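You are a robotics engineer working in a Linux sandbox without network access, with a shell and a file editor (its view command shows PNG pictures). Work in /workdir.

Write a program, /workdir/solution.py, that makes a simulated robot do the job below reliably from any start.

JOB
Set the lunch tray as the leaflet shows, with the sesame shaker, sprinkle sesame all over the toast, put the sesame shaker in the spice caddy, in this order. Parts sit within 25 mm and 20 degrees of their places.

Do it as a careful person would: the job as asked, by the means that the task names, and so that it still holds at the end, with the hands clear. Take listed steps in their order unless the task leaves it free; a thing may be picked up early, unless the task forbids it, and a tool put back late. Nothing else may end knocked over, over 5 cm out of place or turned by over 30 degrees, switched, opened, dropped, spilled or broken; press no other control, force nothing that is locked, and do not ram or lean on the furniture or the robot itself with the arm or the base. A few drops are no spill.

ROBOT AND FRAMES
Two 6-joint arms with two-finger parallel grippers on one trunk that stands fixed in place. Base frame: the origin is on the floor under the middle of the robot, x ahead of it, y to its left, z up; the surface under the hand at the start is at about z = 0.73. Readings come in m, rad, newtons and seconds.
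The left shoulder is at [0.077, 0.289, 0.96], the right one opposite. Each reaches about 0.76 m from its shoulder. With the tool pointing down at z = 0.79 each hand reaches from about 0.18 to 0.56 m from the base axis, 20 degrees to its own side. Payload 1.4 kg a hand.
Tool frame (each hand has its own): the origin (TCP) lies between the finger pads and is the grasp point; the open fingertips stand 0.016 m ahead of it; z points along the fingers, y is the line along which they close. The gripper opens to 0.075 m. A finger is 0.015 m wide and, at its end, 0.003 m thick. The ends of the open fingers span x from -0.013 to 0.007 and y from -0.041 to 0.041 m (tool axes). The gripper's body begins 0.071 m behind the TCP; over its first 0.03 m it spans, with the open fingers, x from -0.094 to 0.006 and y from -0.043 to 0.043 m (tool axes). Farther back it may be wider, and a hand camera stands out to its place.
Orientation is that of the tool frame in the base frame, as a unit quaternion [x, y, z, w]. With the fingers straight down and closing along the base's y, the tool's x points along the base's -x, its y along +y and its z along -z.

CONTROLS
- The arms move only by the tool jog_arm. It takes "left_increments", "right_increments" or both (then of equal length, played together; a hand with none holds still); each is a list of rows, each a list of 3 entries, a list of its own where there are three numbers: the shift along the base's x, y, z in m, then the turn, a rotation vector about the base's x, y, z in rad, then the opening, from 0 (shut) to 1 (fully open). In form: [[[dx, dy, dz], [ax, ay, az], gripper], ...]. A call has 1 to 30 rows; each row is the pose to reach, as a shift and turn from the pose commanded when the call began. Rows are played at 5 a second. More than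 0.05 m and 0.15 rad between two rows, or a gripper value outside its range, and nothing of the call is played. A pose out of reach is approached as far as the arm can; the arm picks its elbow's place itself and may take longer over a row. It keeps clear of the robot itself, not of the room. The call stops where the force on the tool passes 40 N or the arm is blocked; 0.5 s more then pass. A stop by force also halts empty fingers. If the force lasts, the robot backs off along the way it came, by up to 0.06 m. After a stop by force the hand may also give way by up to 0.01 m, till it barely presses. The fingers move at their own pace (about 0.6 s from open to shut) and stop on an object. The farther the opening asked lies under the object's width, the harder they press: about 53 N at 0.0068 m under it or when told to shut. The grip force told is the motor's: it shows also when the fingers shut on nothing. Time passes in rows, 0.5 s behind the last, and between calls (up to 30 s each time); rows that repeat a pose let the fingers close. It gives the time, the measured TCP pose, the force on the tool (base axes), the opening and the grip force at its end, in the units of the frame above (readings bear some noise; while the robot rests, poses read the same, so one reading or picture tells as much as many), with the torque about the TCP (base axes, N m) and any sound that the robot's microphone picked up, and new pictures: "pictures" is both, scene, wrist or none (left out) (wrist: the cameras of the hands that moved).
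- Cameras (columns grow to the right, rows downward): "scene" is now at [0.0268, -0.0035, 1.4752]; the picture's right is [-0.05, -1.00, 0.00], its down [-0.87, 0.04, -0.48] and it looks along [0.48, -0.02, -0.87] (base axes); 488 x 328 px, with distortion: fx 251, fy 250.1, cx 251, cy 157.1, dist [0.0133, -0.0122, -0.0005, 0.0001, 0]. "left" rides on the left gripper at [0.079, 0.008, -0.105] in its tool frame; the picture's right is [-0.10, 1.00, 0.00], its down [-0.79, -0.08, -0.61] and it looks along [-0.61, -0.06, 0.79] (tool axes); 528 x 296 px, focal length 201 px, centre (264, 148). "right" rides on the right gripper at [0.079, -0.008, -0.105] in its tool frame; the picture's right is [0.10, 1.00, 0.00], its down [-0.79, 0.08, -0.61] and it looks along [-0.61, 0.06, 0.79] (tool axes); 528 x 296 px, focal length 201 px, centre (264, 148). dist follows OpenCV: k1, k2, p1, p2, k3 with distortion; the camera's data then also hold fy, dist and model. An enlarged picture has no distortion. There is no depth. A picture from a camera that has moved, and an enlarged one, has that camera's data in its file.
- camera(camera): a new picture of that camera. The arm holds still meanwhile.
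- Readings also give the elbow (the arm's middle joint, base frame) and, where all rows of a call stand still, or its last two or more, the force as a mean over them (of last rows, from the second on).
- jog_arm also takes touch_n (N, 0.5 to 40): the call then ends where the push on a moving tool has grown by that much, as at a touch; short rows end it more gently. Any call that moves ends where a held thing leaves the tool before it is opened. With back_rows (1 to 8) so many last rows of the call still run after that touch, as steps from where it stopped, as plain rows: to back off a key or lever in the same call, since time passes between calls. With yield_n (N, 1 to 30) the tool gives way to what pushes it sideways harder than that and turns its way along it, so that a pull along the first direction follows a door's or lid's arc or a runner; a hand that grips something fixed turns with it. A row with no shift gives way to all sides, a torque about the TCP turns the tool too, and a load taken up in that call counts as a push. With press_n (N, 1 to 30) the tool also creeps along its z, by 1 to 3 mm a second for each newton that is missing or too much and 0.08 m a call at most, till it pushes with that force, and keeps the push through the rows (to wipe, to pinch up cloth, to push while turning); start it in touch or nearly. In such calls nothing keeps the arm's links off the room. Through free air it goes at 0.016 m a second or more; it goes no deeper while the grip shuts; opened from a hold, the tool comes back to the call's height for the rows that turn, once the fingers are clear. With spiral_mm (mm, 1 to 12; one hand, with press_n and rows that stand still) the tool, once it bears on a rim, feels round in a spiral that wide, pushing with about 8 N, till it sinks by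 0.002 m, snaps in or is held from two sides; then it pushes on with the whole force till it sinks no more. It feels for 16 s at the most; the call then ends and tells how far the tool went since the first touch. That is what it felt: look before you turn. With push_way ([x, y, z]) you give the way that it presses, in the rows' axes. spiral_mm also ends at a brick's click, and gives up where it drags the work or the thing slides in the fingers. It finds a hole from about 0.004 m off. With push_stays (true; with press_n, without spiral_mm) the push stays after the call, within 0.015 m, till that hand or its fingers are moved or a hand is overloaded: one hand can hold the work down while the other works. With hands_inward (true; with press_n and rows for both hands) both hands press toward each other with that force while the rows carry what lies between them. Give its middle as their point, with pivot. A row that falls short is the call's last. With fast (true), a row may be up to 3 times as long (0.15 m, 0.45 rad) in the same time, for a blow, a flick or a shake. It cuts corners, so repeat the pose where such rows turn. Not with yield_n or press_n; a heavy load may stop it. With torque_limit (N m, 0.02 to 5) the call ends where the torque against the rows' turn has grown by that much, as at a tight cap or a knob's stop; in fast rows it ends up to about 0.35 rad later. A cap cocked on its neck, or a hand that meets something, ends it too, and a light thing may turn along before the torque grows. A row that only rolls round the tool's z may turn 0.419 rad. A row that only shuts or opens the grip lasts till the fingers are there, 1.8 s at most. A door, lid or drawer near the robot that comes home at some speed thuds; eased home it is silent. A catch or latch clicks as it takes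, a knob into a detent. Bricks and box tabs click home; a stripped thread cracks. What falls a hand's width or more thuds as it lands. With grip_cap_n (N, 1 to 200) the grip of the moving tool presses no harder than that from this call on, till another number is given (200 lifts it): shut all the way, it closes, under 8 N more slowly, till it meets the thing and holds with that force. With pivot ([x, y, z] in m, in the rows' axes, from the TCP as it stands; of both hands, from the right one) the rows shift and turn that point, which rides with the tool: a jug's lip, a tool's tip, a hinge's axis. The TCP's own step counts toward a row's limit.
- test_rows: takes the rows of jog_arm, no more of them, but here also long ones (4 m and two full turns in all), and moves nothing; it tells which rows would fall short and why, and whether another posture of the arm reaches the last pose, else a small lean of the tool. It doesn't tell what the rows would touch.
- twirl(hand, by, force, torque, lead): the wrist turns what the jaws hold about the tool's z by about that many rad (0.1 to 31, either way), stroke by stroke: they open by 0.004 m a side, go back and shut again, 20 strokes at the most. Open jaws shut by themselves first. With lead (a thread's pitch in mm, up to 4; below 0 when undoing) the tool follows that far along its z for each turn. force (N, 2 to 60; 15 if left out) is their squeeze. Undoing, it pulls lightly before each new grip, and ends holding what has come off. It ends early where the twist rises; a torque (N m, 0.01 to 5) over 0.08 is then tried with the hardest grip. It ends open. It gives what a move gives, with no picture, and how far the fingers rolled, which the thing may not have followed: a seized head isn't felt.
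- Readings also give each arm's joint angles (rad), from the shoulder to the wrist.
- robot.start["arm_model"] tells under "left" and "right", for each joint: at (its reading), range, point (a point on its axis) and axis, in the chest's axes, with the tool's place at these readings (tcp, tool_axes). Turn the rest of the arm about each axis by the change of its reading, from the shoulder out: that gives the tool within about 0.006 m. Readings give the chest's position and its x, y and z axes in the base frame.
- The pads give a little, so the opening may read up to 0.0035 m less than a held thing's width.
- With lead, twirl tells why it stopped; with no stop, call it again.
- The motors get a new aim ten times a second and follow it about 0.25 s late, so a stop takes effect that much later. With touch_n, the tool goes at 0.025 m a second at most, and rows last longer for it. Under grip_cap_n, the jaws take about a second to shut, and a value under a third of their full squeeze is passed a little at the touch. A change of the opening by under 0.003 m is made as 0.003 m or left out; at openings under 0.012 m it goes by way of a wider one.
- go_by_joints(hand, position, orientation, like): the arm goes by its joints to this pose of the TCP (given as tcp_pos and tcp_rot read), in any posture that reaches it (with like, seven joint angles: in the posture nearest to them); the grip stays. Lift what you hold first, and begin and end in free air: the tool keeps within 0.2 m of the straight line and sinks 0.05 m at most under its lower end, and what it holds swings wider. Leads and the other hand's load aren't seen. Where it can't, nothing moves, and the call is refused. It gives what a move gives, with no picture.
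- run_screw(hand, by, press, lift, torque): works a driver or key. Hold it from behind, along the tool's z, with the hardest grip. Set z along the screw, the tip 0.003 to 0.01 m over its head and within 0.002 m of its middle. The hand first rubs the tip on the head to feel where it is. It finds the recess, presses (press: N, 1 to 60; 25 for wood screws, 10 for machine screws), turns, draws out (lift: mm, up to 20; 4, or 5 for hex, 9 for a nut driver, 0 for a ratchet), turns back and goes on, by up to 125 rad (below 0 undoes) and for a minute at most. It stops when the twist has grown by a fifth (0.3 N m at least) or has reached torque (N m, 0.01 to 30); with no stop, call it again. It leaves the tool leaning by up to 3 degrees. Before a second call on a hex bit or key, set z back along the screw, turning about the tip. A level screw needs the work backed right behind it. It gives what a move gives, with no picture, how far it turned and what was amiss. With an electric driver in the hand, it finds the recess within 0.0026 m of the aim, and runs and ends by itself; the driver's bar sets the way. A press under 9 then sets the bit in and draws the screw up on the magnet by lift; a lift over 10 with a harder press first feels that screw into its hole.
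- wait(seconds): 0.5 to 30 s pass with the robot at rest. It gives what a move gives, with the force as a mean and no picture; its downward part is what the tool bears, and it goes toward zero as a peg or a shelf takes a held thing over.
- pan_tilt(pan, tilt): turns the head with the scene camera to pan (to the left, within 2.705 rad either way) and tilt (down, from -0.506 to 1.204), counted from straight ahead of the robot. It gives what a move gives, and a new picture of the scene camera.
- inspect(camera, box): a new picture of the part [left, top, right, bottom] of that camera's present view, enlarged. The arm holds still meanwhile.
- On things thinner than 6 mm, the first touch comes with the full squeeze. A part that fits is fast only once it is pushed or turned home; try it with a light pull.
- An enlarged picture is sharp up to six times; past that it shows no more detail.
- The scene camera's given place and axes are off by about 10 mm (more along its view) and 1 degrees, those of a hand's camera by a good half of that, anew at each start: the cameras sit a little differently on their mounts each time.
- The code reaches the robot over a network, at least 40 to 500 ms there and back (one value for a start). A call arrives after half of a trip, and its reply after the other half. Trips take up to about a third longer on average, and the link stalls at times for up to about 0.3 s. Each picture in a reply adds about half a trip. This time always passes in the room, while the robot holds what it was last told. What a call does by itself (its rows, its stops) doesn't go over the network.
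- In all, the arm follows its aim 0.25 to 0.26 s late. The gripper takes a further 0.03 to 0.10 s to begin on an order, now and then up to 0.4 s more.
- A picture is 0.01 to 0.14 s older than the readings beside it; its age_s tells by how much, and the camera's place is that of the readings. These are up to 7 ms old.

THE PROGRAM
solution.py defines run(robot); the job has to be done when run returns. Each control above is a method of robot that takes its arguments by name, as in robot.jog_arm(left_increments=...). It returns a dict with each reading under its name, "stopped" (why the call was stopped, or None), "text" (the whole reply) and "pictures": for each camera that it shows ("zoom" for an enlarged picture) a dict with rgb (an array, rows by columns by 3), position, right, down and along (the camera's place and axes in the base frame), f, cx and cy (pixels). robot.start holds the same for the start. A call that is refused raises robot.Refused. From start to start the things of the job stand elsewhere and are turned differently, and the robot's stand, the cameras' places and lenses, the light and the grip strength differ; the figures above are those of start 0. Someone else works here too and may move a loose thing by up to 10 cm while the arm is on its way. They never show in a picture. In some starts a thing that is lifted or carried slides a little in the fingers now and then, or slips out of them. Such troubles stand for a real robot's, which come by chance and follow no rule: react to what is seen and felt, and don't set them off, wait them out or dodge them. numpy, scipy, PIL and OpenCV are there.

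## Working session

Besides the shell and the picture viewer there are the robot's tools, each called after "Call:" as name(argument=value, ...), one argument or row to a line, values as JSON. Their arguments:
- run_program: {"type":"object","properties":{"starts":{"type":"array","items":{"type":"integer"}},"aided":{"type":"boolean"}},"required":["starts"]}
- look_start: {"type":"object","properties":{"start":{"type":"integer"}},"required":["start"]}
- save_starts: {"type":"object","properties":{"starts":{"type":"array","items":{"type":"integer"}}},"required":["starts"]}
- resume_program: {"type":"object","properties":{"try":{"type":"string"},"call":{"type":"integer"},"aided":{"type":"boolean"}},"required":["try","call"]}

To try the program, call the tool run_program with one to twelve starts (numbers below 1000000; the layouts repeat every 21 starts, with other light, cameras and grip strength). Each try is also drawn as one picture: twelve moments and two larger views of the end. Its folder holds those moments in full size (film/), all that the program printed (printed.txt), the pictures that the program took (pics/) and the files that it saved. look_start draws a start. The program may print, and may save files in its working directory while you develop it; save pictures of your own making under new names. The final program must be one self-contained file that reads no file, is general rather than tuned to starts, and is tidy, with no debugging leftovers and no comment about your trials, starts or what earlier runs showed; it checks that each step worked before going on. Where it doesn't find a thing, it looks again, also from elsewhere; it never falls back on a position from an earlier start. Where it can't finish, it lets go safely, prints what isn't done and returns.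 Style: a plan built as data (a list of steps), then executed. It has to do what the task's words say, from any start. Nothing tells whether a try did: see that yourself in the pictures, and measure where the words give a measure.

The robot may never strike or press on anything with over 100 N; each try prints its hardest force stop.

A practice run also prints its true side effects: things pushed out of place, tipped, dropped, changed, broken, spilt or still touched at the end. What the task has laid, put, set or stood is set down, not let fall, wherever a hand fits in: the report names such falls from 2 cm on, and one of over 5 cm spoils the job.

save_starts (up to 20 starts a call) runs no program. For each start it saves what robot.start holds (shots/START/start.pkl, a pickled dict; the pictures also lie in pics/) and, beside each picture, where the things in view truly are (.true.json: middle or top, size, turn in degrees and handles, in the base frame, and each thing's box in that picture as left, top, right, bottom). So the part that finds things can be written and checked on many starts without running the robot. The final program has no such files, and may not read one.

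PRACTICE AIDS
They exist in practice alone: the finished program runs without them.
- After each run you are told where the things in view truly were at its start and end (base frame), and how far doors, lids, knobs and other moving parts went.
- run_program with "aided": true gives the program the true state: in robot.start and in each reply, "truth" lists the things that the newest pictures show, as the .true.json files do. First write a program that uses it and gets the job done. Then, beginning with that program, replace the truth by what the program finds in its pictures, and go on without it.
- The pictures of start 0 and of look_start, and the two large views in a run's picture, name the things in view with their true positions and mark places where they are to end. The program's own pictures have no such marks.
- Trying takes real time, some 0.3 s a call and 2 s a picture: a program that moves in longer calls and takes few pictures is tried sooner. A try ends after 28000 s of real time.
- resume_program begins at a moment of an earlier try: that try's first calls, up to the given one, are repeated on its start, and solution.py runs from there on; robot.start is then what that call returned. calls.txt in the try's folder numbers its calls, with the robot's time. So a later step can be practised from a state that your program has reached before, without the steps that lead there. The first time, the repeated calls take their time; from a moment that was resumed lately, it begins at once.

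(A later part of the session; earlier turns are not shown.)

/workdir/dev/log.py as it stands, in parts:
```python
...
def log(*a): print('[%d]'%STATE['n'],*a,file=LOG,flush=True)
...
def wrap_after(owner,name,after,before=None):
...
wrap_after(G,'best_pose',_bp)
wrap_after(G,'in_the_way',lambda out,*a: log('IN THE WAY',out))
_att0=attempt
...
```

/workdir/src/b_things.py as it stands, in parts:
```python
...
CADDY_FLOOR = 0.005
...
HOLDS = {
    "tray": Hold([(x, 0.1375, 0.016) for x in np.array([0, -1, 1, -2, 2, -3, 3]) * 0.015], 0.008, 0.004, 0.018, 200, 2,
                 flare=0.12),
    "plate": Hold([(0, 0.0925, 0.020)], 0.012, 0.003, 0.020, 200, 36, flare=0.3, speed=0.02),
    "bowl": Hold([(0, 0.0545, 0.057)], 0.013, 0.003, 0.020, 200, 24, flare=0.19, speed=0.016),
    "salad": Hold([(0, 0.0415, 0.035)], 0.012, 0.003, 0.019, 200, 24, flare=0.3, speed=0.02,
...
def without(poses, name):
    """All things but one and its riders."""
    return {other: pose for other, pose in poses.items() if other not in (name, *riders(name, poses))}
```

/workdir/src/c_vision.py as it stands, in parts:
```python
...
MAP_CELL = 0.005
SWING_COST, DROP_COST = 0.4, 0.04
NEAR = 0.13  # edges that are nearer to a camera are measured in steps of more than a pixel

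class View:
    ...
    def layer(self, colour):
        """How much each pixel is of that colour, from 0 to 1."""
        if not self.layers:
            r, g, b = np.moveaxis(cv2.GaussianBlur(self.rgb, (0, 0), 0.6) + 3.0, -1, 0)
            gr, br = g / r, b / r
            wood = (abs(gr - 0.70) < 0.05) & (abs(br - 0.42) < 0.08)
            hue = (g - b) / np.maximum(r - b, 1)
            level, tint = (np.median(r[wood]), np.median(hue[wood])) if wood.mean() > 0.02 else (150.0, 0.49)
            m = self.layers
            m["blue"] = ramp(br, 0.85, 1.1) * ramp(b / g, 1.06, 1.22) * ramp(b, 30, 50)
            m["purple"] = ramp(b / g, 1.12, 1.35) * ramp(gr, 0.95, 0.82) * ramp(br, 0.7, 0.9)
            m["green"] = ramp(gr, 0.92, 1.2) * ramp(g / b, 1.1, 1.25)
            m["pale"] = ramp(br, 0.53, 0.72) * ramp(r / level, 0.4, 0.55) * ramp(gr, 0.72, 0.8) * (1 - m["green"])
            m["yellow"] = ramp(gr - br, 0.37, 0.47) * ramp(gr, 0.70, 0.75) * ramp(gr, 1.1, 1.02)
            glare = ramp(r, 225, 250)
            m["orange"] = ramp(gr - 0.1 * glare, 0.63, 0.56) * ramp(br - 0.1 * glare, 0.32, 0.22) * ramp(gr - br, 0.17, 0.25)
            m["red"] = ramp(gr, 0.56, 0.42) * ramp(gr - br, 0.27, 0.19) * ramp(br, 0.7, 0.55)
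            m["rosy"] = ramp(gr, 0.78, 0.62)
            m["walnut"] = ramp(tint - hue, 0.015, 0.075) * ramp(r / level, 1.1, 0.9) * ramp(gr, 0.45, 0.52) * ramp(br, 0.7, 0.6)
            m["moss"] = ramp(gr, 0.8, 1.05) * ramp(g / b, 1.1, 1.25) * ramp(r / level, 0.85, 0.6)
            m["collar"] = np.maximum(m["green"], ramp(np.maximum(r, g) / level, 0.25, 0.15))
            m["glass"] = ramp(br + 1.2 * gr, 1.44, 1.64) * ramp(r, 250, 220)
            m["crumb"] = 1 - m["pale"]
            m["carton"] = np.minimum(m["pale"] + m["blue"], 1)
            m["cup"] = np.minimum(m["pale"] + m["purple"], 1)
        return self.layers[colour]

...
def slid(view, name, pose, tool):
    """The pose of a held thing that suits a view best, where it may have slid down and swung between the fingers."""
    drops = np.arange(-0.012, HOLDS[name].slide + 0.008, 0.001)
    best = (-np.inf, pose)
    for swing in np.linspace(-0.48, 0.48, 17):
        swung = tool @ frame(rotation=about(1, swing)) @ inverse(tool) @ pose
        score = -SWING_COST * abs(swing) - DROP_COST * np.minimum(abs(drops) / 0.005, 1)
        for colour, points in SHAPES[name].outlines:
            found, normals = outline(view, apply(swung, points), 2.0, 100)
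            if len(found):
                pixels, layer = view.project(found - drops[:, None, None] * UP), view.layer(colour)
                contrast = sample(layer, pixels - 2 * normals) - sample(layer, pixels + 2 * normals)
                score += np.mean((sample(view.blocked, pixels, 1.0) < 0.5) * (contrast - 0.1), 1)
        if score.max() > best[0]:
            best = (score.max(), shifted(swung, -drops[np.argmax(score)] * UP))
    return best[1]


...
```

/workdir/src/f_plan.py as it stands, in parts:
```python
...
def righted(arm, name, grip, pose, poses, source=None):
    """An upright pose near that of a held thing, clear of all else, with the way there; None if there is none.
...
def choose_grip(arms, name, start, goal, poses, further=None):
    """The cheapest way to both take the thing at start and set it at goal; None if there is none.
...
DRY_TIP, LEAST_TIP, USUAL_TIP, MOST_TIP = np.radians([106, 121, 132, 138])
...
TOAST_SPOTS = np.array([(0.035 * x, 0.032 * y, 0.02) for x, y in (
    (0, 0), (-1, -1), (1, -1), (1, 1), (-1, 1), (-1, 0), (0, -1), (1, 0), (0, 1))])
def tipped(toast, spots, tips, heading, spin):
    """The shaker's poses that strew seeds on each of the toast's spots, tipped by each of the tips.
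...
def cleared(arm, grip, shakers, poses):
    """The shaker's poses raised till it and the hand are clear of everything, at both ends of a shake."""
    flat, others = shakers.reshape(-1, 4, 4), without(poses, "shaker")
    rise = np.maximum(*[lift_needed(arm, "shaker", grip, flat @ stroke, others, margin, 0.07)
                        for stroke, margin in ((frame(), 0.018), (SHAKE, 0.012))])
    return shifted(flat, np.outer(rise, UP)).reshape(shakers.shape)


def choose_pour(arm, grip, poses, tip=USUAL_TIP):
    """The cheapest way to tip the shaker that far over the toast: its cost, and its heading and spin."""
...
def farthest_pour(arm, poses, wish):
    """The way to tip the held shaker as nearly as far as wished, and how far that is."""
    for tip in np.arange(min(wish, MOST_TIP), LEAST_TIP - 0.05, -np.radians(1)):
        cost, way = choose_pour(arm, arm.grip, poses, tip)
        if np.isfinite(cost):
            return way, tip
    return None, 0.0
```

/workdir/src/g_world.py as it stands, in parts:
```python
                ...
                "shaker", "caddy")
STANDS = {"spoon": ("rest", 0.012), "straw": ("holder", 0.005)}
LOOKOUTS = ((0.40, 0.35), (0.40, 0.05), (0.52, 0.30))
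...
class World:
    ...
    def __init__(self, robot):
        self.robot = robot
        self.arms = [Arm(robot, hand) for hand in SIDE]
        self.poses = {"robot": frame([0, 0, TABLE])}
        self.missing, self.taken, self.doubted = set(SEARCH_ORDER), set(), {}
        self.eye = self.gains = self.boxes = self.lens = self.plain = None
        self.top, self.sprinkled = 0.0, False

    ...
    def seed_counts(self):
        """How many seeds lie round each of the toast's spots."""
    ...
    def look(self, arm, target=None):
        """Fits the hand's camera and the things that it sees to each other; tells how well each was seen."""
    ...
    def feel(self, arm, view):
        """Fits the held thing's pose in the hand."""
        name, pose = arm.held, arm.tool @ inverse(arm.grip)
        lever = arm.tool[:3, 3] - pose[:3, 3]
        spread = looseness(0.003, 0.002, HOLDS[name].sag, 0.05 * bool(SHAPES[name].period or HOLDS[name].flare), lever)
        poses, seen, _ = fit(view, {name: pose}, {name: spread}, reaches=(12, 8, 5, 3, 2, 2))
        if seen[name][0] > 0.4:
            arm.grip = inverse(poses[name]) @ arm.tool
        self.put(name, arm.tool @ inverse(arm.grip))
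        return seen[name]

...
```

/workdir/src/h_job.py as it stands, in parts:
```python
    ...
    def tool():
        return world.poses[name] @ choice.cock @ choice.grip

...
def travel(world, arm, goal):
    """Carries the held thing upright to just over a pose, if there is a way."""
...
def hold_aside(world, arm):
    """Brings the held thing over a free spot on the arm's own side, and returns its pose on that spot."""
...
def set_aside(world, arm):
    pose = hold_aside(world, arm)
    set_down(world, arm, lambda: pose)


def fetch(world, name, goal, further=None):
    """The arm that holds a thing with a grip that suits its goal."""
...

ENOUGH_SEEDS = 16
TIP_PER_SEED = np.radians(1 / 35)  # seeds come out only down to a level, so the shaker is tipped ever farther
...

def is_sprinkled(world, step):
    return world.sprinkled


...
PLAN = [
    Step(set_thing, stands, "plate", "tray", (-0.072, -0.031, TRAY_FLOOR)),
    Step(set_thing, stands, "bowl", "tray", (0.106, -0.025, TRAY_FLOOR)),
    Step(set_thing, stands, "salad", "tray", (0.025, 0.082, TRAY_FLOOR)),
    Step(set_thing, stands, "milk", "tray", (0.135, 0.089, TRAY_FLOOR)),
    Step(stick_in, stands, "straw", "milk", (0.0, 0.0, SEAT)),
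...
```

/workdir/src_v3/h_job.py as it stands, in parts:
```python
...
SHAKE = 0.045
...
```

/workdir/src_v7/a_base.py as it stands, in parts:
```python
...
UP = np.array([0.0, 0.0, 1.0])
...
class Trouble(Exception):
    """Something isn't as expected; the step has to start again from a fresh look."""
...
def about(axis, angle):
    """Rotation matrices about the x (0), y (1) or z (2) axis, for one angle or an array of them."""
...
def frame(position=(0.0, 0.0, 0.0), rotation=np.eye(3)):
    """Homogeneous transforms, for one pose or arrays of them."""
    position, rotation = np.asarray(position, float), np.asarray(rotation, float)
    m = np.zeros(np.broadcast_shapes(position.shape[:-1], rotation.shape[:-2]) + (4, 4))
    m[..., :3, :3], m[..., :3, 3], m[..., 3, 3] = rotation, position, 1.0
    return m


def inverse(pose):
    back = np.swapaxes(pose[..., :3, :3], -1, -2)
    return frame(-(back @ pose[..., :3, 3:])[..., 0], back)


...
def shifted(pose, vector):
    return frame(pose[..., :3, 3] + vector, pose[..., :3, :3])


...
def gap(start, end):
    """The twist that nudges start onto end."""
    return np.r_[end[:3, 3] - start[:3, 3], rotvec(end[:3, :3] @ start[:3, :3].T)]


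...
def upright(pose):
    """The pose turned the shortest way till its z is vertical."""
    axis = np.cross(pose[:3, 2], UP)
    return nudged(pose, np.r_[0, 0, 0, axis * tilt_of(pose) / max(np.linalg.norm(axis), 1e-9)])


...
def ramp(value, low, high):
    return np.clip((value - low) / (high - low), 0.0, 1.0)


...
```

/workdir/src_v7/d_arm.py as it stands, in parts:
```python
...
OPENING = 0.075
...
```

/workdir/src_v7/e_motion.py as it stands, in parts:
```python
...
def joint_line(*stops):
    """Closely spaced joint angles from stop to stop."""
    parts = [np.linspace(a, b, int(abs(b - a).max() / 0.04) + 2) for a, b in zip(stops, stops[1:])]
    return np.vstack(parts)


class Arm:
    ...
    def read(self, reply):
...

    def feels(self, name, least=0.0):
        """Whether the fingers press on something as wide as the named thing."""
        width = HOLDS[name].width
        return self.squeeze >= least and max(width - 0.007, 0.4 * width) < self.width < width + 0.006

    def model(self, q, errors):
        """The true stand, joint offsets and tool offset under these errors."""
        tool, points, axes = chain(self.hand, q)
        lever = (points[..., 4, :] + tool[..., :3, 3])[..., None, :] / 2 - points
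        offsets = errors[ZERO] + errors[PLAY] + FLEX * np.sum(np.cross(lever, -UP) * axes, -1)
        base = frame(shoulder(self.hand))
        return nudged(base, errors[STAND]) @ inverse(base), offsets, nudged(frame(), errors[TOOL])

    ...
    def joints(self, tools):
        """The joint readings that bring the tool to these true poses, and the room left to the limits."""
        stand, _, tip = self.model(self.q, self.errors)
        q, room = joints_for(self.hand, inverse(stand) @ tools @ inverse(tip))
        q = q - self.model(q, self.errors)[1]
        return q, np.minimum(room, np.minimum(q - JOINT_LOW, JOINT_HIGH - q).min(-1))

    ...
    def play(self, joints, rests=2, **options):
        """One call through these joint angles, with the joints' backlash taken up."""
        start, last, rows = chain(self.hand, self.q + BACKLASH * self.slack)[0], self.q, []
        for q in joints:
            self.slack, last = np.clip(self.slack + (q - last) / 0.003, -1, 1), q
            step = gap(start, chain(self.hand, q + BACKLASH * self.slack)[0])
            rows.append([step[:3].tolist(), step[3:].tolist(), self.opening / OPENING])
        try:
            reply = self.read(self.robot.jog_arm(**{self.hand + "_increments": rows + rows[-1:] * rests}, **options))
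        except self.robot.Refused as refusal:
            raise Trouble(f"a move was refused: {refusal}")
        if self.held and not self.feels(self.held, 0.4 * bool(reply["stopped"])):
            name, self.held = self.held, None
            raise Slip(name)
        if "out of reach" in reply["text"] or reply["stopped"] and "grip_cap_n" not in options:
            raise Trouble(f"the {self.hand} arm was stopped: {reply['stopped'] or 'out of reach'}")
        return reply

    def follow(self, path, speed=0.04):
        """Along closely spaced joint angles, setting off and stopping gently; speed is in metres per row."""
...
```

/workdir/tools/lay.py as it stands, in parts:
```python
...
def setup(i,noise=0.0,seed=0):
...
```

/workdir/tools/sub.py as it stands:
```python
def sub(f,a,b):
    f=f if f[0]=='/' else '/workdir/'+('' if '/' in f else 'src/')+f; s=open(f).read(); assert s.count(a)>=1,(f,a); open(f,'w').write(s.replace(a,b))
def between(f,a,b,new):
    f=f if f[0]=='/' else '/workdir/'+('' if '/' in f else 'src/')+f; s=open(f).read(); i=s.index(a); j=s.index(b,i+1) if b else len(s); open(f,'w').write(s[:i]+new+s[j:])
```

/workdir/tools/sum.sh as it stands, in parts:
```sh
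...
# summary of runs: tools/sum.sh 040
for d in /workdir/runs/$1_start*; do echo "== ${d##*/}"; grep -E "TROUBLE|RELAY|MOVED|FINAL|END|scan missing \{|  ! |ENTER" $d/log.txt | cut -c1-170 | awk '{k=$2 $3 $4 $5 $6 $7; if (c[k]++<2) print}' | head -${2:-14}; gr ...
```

```bash
cd /workdir; cat > /tmp/p2.py <<'E'
exec(open('/workdir/tools/sub.py').read())
sub('c_vision.py','''        score = -SWING_COST * abs(swing) - DROP_COST * np.minimum(abs(drops) / 0.005, 1)''','''        score = -0.12 * ramp(abs(swing), 0.0, 0.03) - 0.2 * abs(swing) - 0.04 * ramp(abs(drops), 0.0, 0.005)''')
sub('c_vision.py','SWING_COST, DROP_COST = 0.4, 0.04\n','')
sub('g_world.py','''        name, pose = arm.held, arm.tool @ inverse(arm.grip)
        lever''','''        name, pose = arm.held, arm.tool @ inverse(arm.grip)
        if name in TALL:
            pose = slid(view, name, pose, arm.tool)
        lever''')
sub('g_world.py','''        if seen[name][0] > 0.4:
            arm.grip''','''        if seen[name][0] > (0.25 if name in TALL else 0.4):
            arm.grip''')
sub('g_world.py','STANDS = {','TALL = ("milk", "straw", "shaker")\nSTANDS = {')
sub('g_world.py','self.top, self.sprinkled = 0.0, False','self.top, self.doses, self.sprinkled = 0.0, 0, False')
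between('e_motion.py','    def feels','    def model','''    def feels(self, name, least=0.0, give=0.007):
        """Whether the fingers press on something as wide as the named thing, or narrower by give."""
        width = HOLDS[name].width
        return self.squeeze >= least and max(width - give, 0.4 * width) < self.width < width + 0.006

''')
sub('e_motion.py','''        if self.held and not self.feels(self.held, 0.4 * bool(reply["stopped"])):''','''        if self.held and ("left the tool" in reply["text"] or not self.feels(self.held, give=OPENING)):''')
between('h_job.py','ENOUGH_SEEDS = 16','def is_sprinkled','''ENOUGH_SEEDS, MOST_DOSES = 16, 14
TIP_PER_SEED = np.radians(1 / 35)  # seeds come out only down to a level, so the shaker is tipped ever farther


def sits_firmly(world, arm, grip, anchor=None):
    """Whether a new look shows the shaker in the fingers as it sat before."""
    share, _ = world.look(arm, anchor)["shaker"]
    moved = np.linalg.norm(gap(grip, arm.grip) * [1, 1, 1, 0.04, 0.04, 0.0])
    return share > 0.2 and moved < 0.005 and arm.feels("shaker", give=0.004)


def dose(world, arm, way, spots, tips):
    """Tips the shaker over the toast, shakes it once over each spot at that spot's tip, and sets it upright again."""
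    grip = arm.grip
    shakers = tipped(world.poses["toast"], TOAST_SPOTS[[spots[0], *spots]], [DRY_TIP, *tips], *way)
    shakers = cleared(arm, grip, shakers, world.poses)
    level = righted(arm, "shaker", grip, shakers[0], without(world.poses, "shaker"), upright(world.poses["shaker"]))
    if not (level and travel(world, arm, shifted(level[0], -0.012 * UP))):
        raise Trouble("no way to carry the shaker to the toast")
    if not sits_firmly(world, arm, grip, "plate"):
        return
    world.doses += 1
    arm.follow(joint_line(arm.q, *level[1][::-1]), 0.03)
    try:
        for shaker in shakers[1:]:
            back, forth = arm.joints(np.array([shaker @ SHAKE, shaker]) @ arm.grip)[0]
            arm.follow(joint_line(arm.q, forth), 0.015)
            arm.play([back, forth], fast=True)
    finally:
        if arm.held:
            arm.follow(joint_line(arm.q, *level[1]), 0.03)
    world.look(arm)


def sprinkle(world, step):
    """Doses the toast's barest spots till none is bare, or till the shaker has slid and needs a new grip."""
    def stowed():
        return world.poses["shaker"] if "caddy" in world.missing else world.poses["caddy"] @ frame(CADDY_FLOOR * UP)

    if world.doses >= MOST_DOSES:
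        raise Trouble("the shaker gives too little sesame")
    arm = fetch(world, "shaker", stowed, lambda arm, grip: choose_pour(arm, grip, world.poses)[0])
    grip, flows = arm.grip, False
    hold_aside(world, arm)
    counts = world.seed_counts()
    tip, rate = LEAST_TIP + max(counts.sum(), 0) * TIP_PER_SEED, 1.2
    while counts.min() < ENOUGH_SEEDS and world.doses < MOST_DOSES and sits_firmly(world, arm, grip):
        spots = np.sort(np.argsort(np.maximum(counts, 2), kind="stable")[:min(np.sum(counts < ENOUGH_SEEDS), 5)])
        tips = tip + np.radians(rate) * np.arange(len(spots))
        way, most = farthest_pour(arm, world.poses, tips[-1])
        if most < tip - np.radians(2):
            break
        dose(world, arm, way, spots, np.minimum(tips, most))
        hold_aside(world, arm)
        before, counts = counts, world.seed_counts()
        gain = np.sum(counts - before)
        if flows and gain < 4 * len(spots) - 6:
            break
        flows, tip = flows or gain > 50, tips[-1] + np.radians(rate)
        rate = np.interp(gain / len(spots), [25, 60], [1.2, 0.6])
    world.sprinkled = counts.min() >= ENOUGH_SEEDS * 0.6
    if not world.sprinkled:
        set_aside(world, arm)


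''')
E
python3 /tmp/p2.py; python3 /tmp/h3.py | grep -A7 shaker | cut -c1-75 | head -34; cat > /tmp/l1.py <<'E'
exec(open('/workdir/tools/lay.py').read())
for i in map(int,sys.argv[1:]):
    P,arms=setup(i,1.0,i); s=''
    for st in PLAN[:7]+PLAN[8:9]:
        goal=P[st.anchor]@frame(st.place)
        if st.thing in('milk','straw','mandarin','jelly','spoon'):
            r=[]
            for sl in (0.012,None):
                h=HOLDS[st.thing]
                if sl: HOLDS[st.thing]=h._replace(slide=sl)
                c=choose_grip(arms,st.thing,P[st.thing],goal,P,sight_cost if st.thing=='straw' else None); HOLDS[st.thing]=h
                r.append('%.1f'%c.cost if c else 'NO')
            s+=' %s %s'%(st.thing[:3],'>'.join(r))
        if st.thing=='plate': P['toast']=goal@frame(rotation=about(2,0.4))
        P[st.thing]=goal
    print(i,s,flush=True)
E
(python3 /tmp/l1.py 0 1 2 3 4 5 6 7 8 9 > /tmp/k1.txt 2>&1 & python3 /tmp/l1.py 10 11 12 13 14 15 16 17 18 19 > /tmp/k2.txt 2>&1; wait); cat /tmp/k1.txt /tmp/k2.txt
```

```text
109 shaker
   true (  0  -0   0) coarse (  1  -0  -3) fit (  1  -1  -3) 0.79 0.03s
   true (  1  -0 -15) coarse (  1  -0   0) fit (  1  -1   0) 0.63 0.03s
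   true (-14  -2   1) coarse (-13   0   0) fit (-13   1   0) 0.50 0.03s
   true ( -9   1  -0) coarse ( -9   0   0) fit ( -8  -1   0) 0.83 0.03s
   true ( -0  -1   8) coarse (  0   0  -0) fit (  1  -0  -0) 0.58 0.03s
   true (-13  11 -26) coarse (-16   0  -0) fit (-16   1   0) 0.72 0.03s
   true (-14   1  -0) coarse (-13  -0  -0) fit (-13  -0  -0) 0.61 0.03s
--
144 shaker
   true ( -0   0   0) coarse ( -1   0  -0) fit ( -1  -1  -0) 0.79 0.02s
   true (  1   1 -14) coarse ( -2   0  -0) fit ( -2   0   0) 0.74 0.02s
   true ( -3   2  -4) coarse (-32  -0  -0) fit (-32  -0  -0) 0.45 0.02s
144 milk
   true (  0   0   0) coarse (  0  -0   0) fit ( -0   2  -0) 0.53 0.03s
   true (  3   2  -4) coarse (  7   0  -7) fit (  6   2  -7) 0.50 0.03s
   true ( -9  -1   5) coarse ( -8   0  -0) fit ( -8   1   3) 0.52 0.03s
--
13 shaker
   true (  0   0   0) coarse (  2   0   0) fit (  1   0   0) 0.75 0.02s
   true ( -1  -1  -9) coarse ( -0   0   0) fit ( -0  -1   0) 0.50 0.02s
   true (-15  -2  -1) coarse (-11   0  -3) fit (-12  -1  -4) 0.85 0.02s
   true (-14   1  -0) coarse (-13   0  -0) fit (-13  -1  -0) 0.85 0.02s
   true (  0  -0  16) coarse ( -1   0  -0) fit ( -0  -0   0) 0.75 0.02s
   true ( -6  -2 -23) coarse ( -5   0  14) fit ( -5  -0  14) 0.68 0.02s
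   true (-16  -3  -0) coarse (-14   0  -3) fit (-14   0  -3) 0.85 0.02s
--
15 shaker
   true (  0   0   0) coarse (  0   0   0) fit ( -0   1   0) 0.62 0.02s
   true ( -1  -1   9) coarse ( -1   0   0) fit ( -1  -1   0) 0.76 0.02s
   true (-16  -1   3) coarse (-14  -0  -3) fit (-15  -0  -3) 0.90 0.02s
   true ( -5   0  -0) coarse ( -6   0  -0) fit ( -5   0   0) 0.57 0.02s
   true ( -0  -2   3) coarse (-10  -0   0) fit (-11   1   0) 0.65 0.02s
   true (-15   2  -6) coarse (-13   0   0) fit (-12  -0  -0) 0.60 0.02s
0  mil 0.4>0.5 str 1.0>1.1 man 1.5>1.5 jel 1.2>1.2 spo 1.6>1.6
1  mil 0.4>0.5 str 1.3>1.4 man 1.7>1.8 jel 1.2>1.2 spo 1.5>1.6
2  mil 0.3>0.4 str 1.0>1.1 man 1.0>1.0 jel 0.9>0.9 spo 1.6>1.6
3  mil 0.6>0.8 str 1.1>1.1 man 0.7>0.7 jel 0.5>0.5 spo NO>NO
4  mil 0.2>0.3 str 0.6>0.7 man 1.0>1.0 jel 1.2>1.3 spo 1.5>1.6
5  mil 0.2>0.3 str 1.1>1.2 man 1.3>1.4 jel 1.4>1.4 spo NO>NO
6  mil 0.5>0.6 str 1.3>1.4 man NO>NO jel NO>NO spo 2.5>2.6
7  mil 0.4>0.5 str 0.6>0.7 man 1.0>1.1 jel 0.7>0.7 spo 1.6>1.6
8  mil 0.3>0.4 str 2.1>2.2 man 1.0>1.0 jel 1.7>1.7 spo 1.5>1.6
9  mil 0.5>0.6 str 1.0>1.1 man 1.0>1.0 jel 0.7>0.8 spo 3.0>3.0
10  mil 0.3>0.4 str 1.3>1.4 man NO>NO jel 1.7>1.7 spo 1.8>1.9
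11  mil 3.1>3.2 str 1.1>1.1 man 0.7>0.8 jel 0.5>0.5 spo NO>NO
12  mil 0.8>1.0 str 1.3>1.4 man NO>NO jel 1.9>1.9 spo 1.5>1.6
13  mil 0.5>0.5 str 0.7>0.8 man 1.5>1.5 jel 1.6>1.6 spo 1.7>1.8
14  mil 0.7>0.8 str 0.6>0.7 man 0.8>0.8 jel 1.1>1.1 spo 3.3>3.4
15  mil 2.0>2.0 str 0.6>0.7 man 1.0>1.0 jel 0.7>0.7 spo 2.2>2.3
16  mil 0.6>0.7 str 1.0>1.1 man 2.1>2.1 jel 1.2>1.2 spo 2.4>2.4
17  mil 0.3>0.4 str 1.3>1.4 man 2.1>2.2 jel 1.1>1.1 spo 2.4>2.4
18  mil 5.6>5.7 str 1.0>1.2 man NO>NO jel NO>NO spo 1.5>1.6
19  mil 0.5>0.5 str 0.6>0.7 man 1.4>1.4 jel 0.7>0.7 spo 1.7>1.8
```

```bash
cd /workdir; python3 - <<'E'
exec(open('/workdir/tools/sub.py').read())
sub('c_vision.py','''m["collar"] = np.maximum(m["green"], ramp(np.maximum(r, g) / level, 0.25, 0.15))''','''m["collar"] = np.max([m["green"], m["moss"], ramp(np.maximum(r, g) / level, 0.25, 0.15)], 0)''')
sub('dev/log.py',"wrap_after(G,'in_the_way'","""def _slid(out,view,name,pose,tool):
    g=gap(pose,out)
    if np.linalg.norm(g)>0.004: log('  SLID',name,'dz %.0f swing %.0f'%(((out@inverse(pose)@tool)-tool)[2,3]*1000,np.degrees(g[3:]@tool[:3,1])))
wrap_after(G,'slid',_slid)
wrap_after(G,'sits_firmly',lambda out,*a: out or log('  NOT FIRM'))
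wrap_after(G,'in_the_way'""")
E
sed -i 's/TROUBLE|RELAY|MOVED|FINAL/TROUBLE|RELAY|MOVED|SLID|FIRM|FINAL/' tools/sum.sh; python3 /tmp/h3.py | grep -A7 shaker | cut -c40-70 | paste -sd' ' | cut -c1-900; tools/build.sh dev/log.py
```

```text
 -0) fit (  2  -0   0) 0.79 0.02  0) fit (  1  -1   0) 0.79 0.02  0) fit (-13   1   0) 0.67 0.03  0) fit ( -9  -1   0) 0.83 0.03 -0) fit (  1  -0  -0) 0.63 0.03 -0) fit (-16   0   0) 0.72 0.03 -0) fit (-13  -0  -0) 0.83 0.02   -0) fit ( -1  -1  -0) 0.79 0.02 -0) fit ( -2  -0   0) 0.74 0.02 -0) fit (-32  -0   0) 0.50 0.02   0) fit ( -0   2  -0) 0.53 0.03 -7) fit (  6   2  -7) 0.50 0.03 -0) fit ( -8   1   3) 0.52 0.03    0) fit (  2   0   0) 0.80 0.02  0) fit (  1  -1   0) 0.65 0.02 -3) fit (-12  -1  -4) 0.85 0.02  7) fit (-14   0   7) 0.68 0.02 -0) fit ( -0  -0   0) 0.75 0.02 -7) fit ( -6  -1  -7) 0.76 0.02 10) fit (-14  -1  10) 0.84 0.02    0) fit ( -0   1   0) 0.67 0.02  0) fit ( -1  -1   0) 0.76 0.02 -3) fit (-15  -0  -3) 0.90 0.02 -0) fit ( -7   1  -0) 0.65 0.02 -3) fit ( -9  -1  -4) 0.76 0.02  0) fit (-13  -0  -0) 0.70 0.02  0) fit ( -9  -1  -0) 0.76 0.02
2282 solution.py
```

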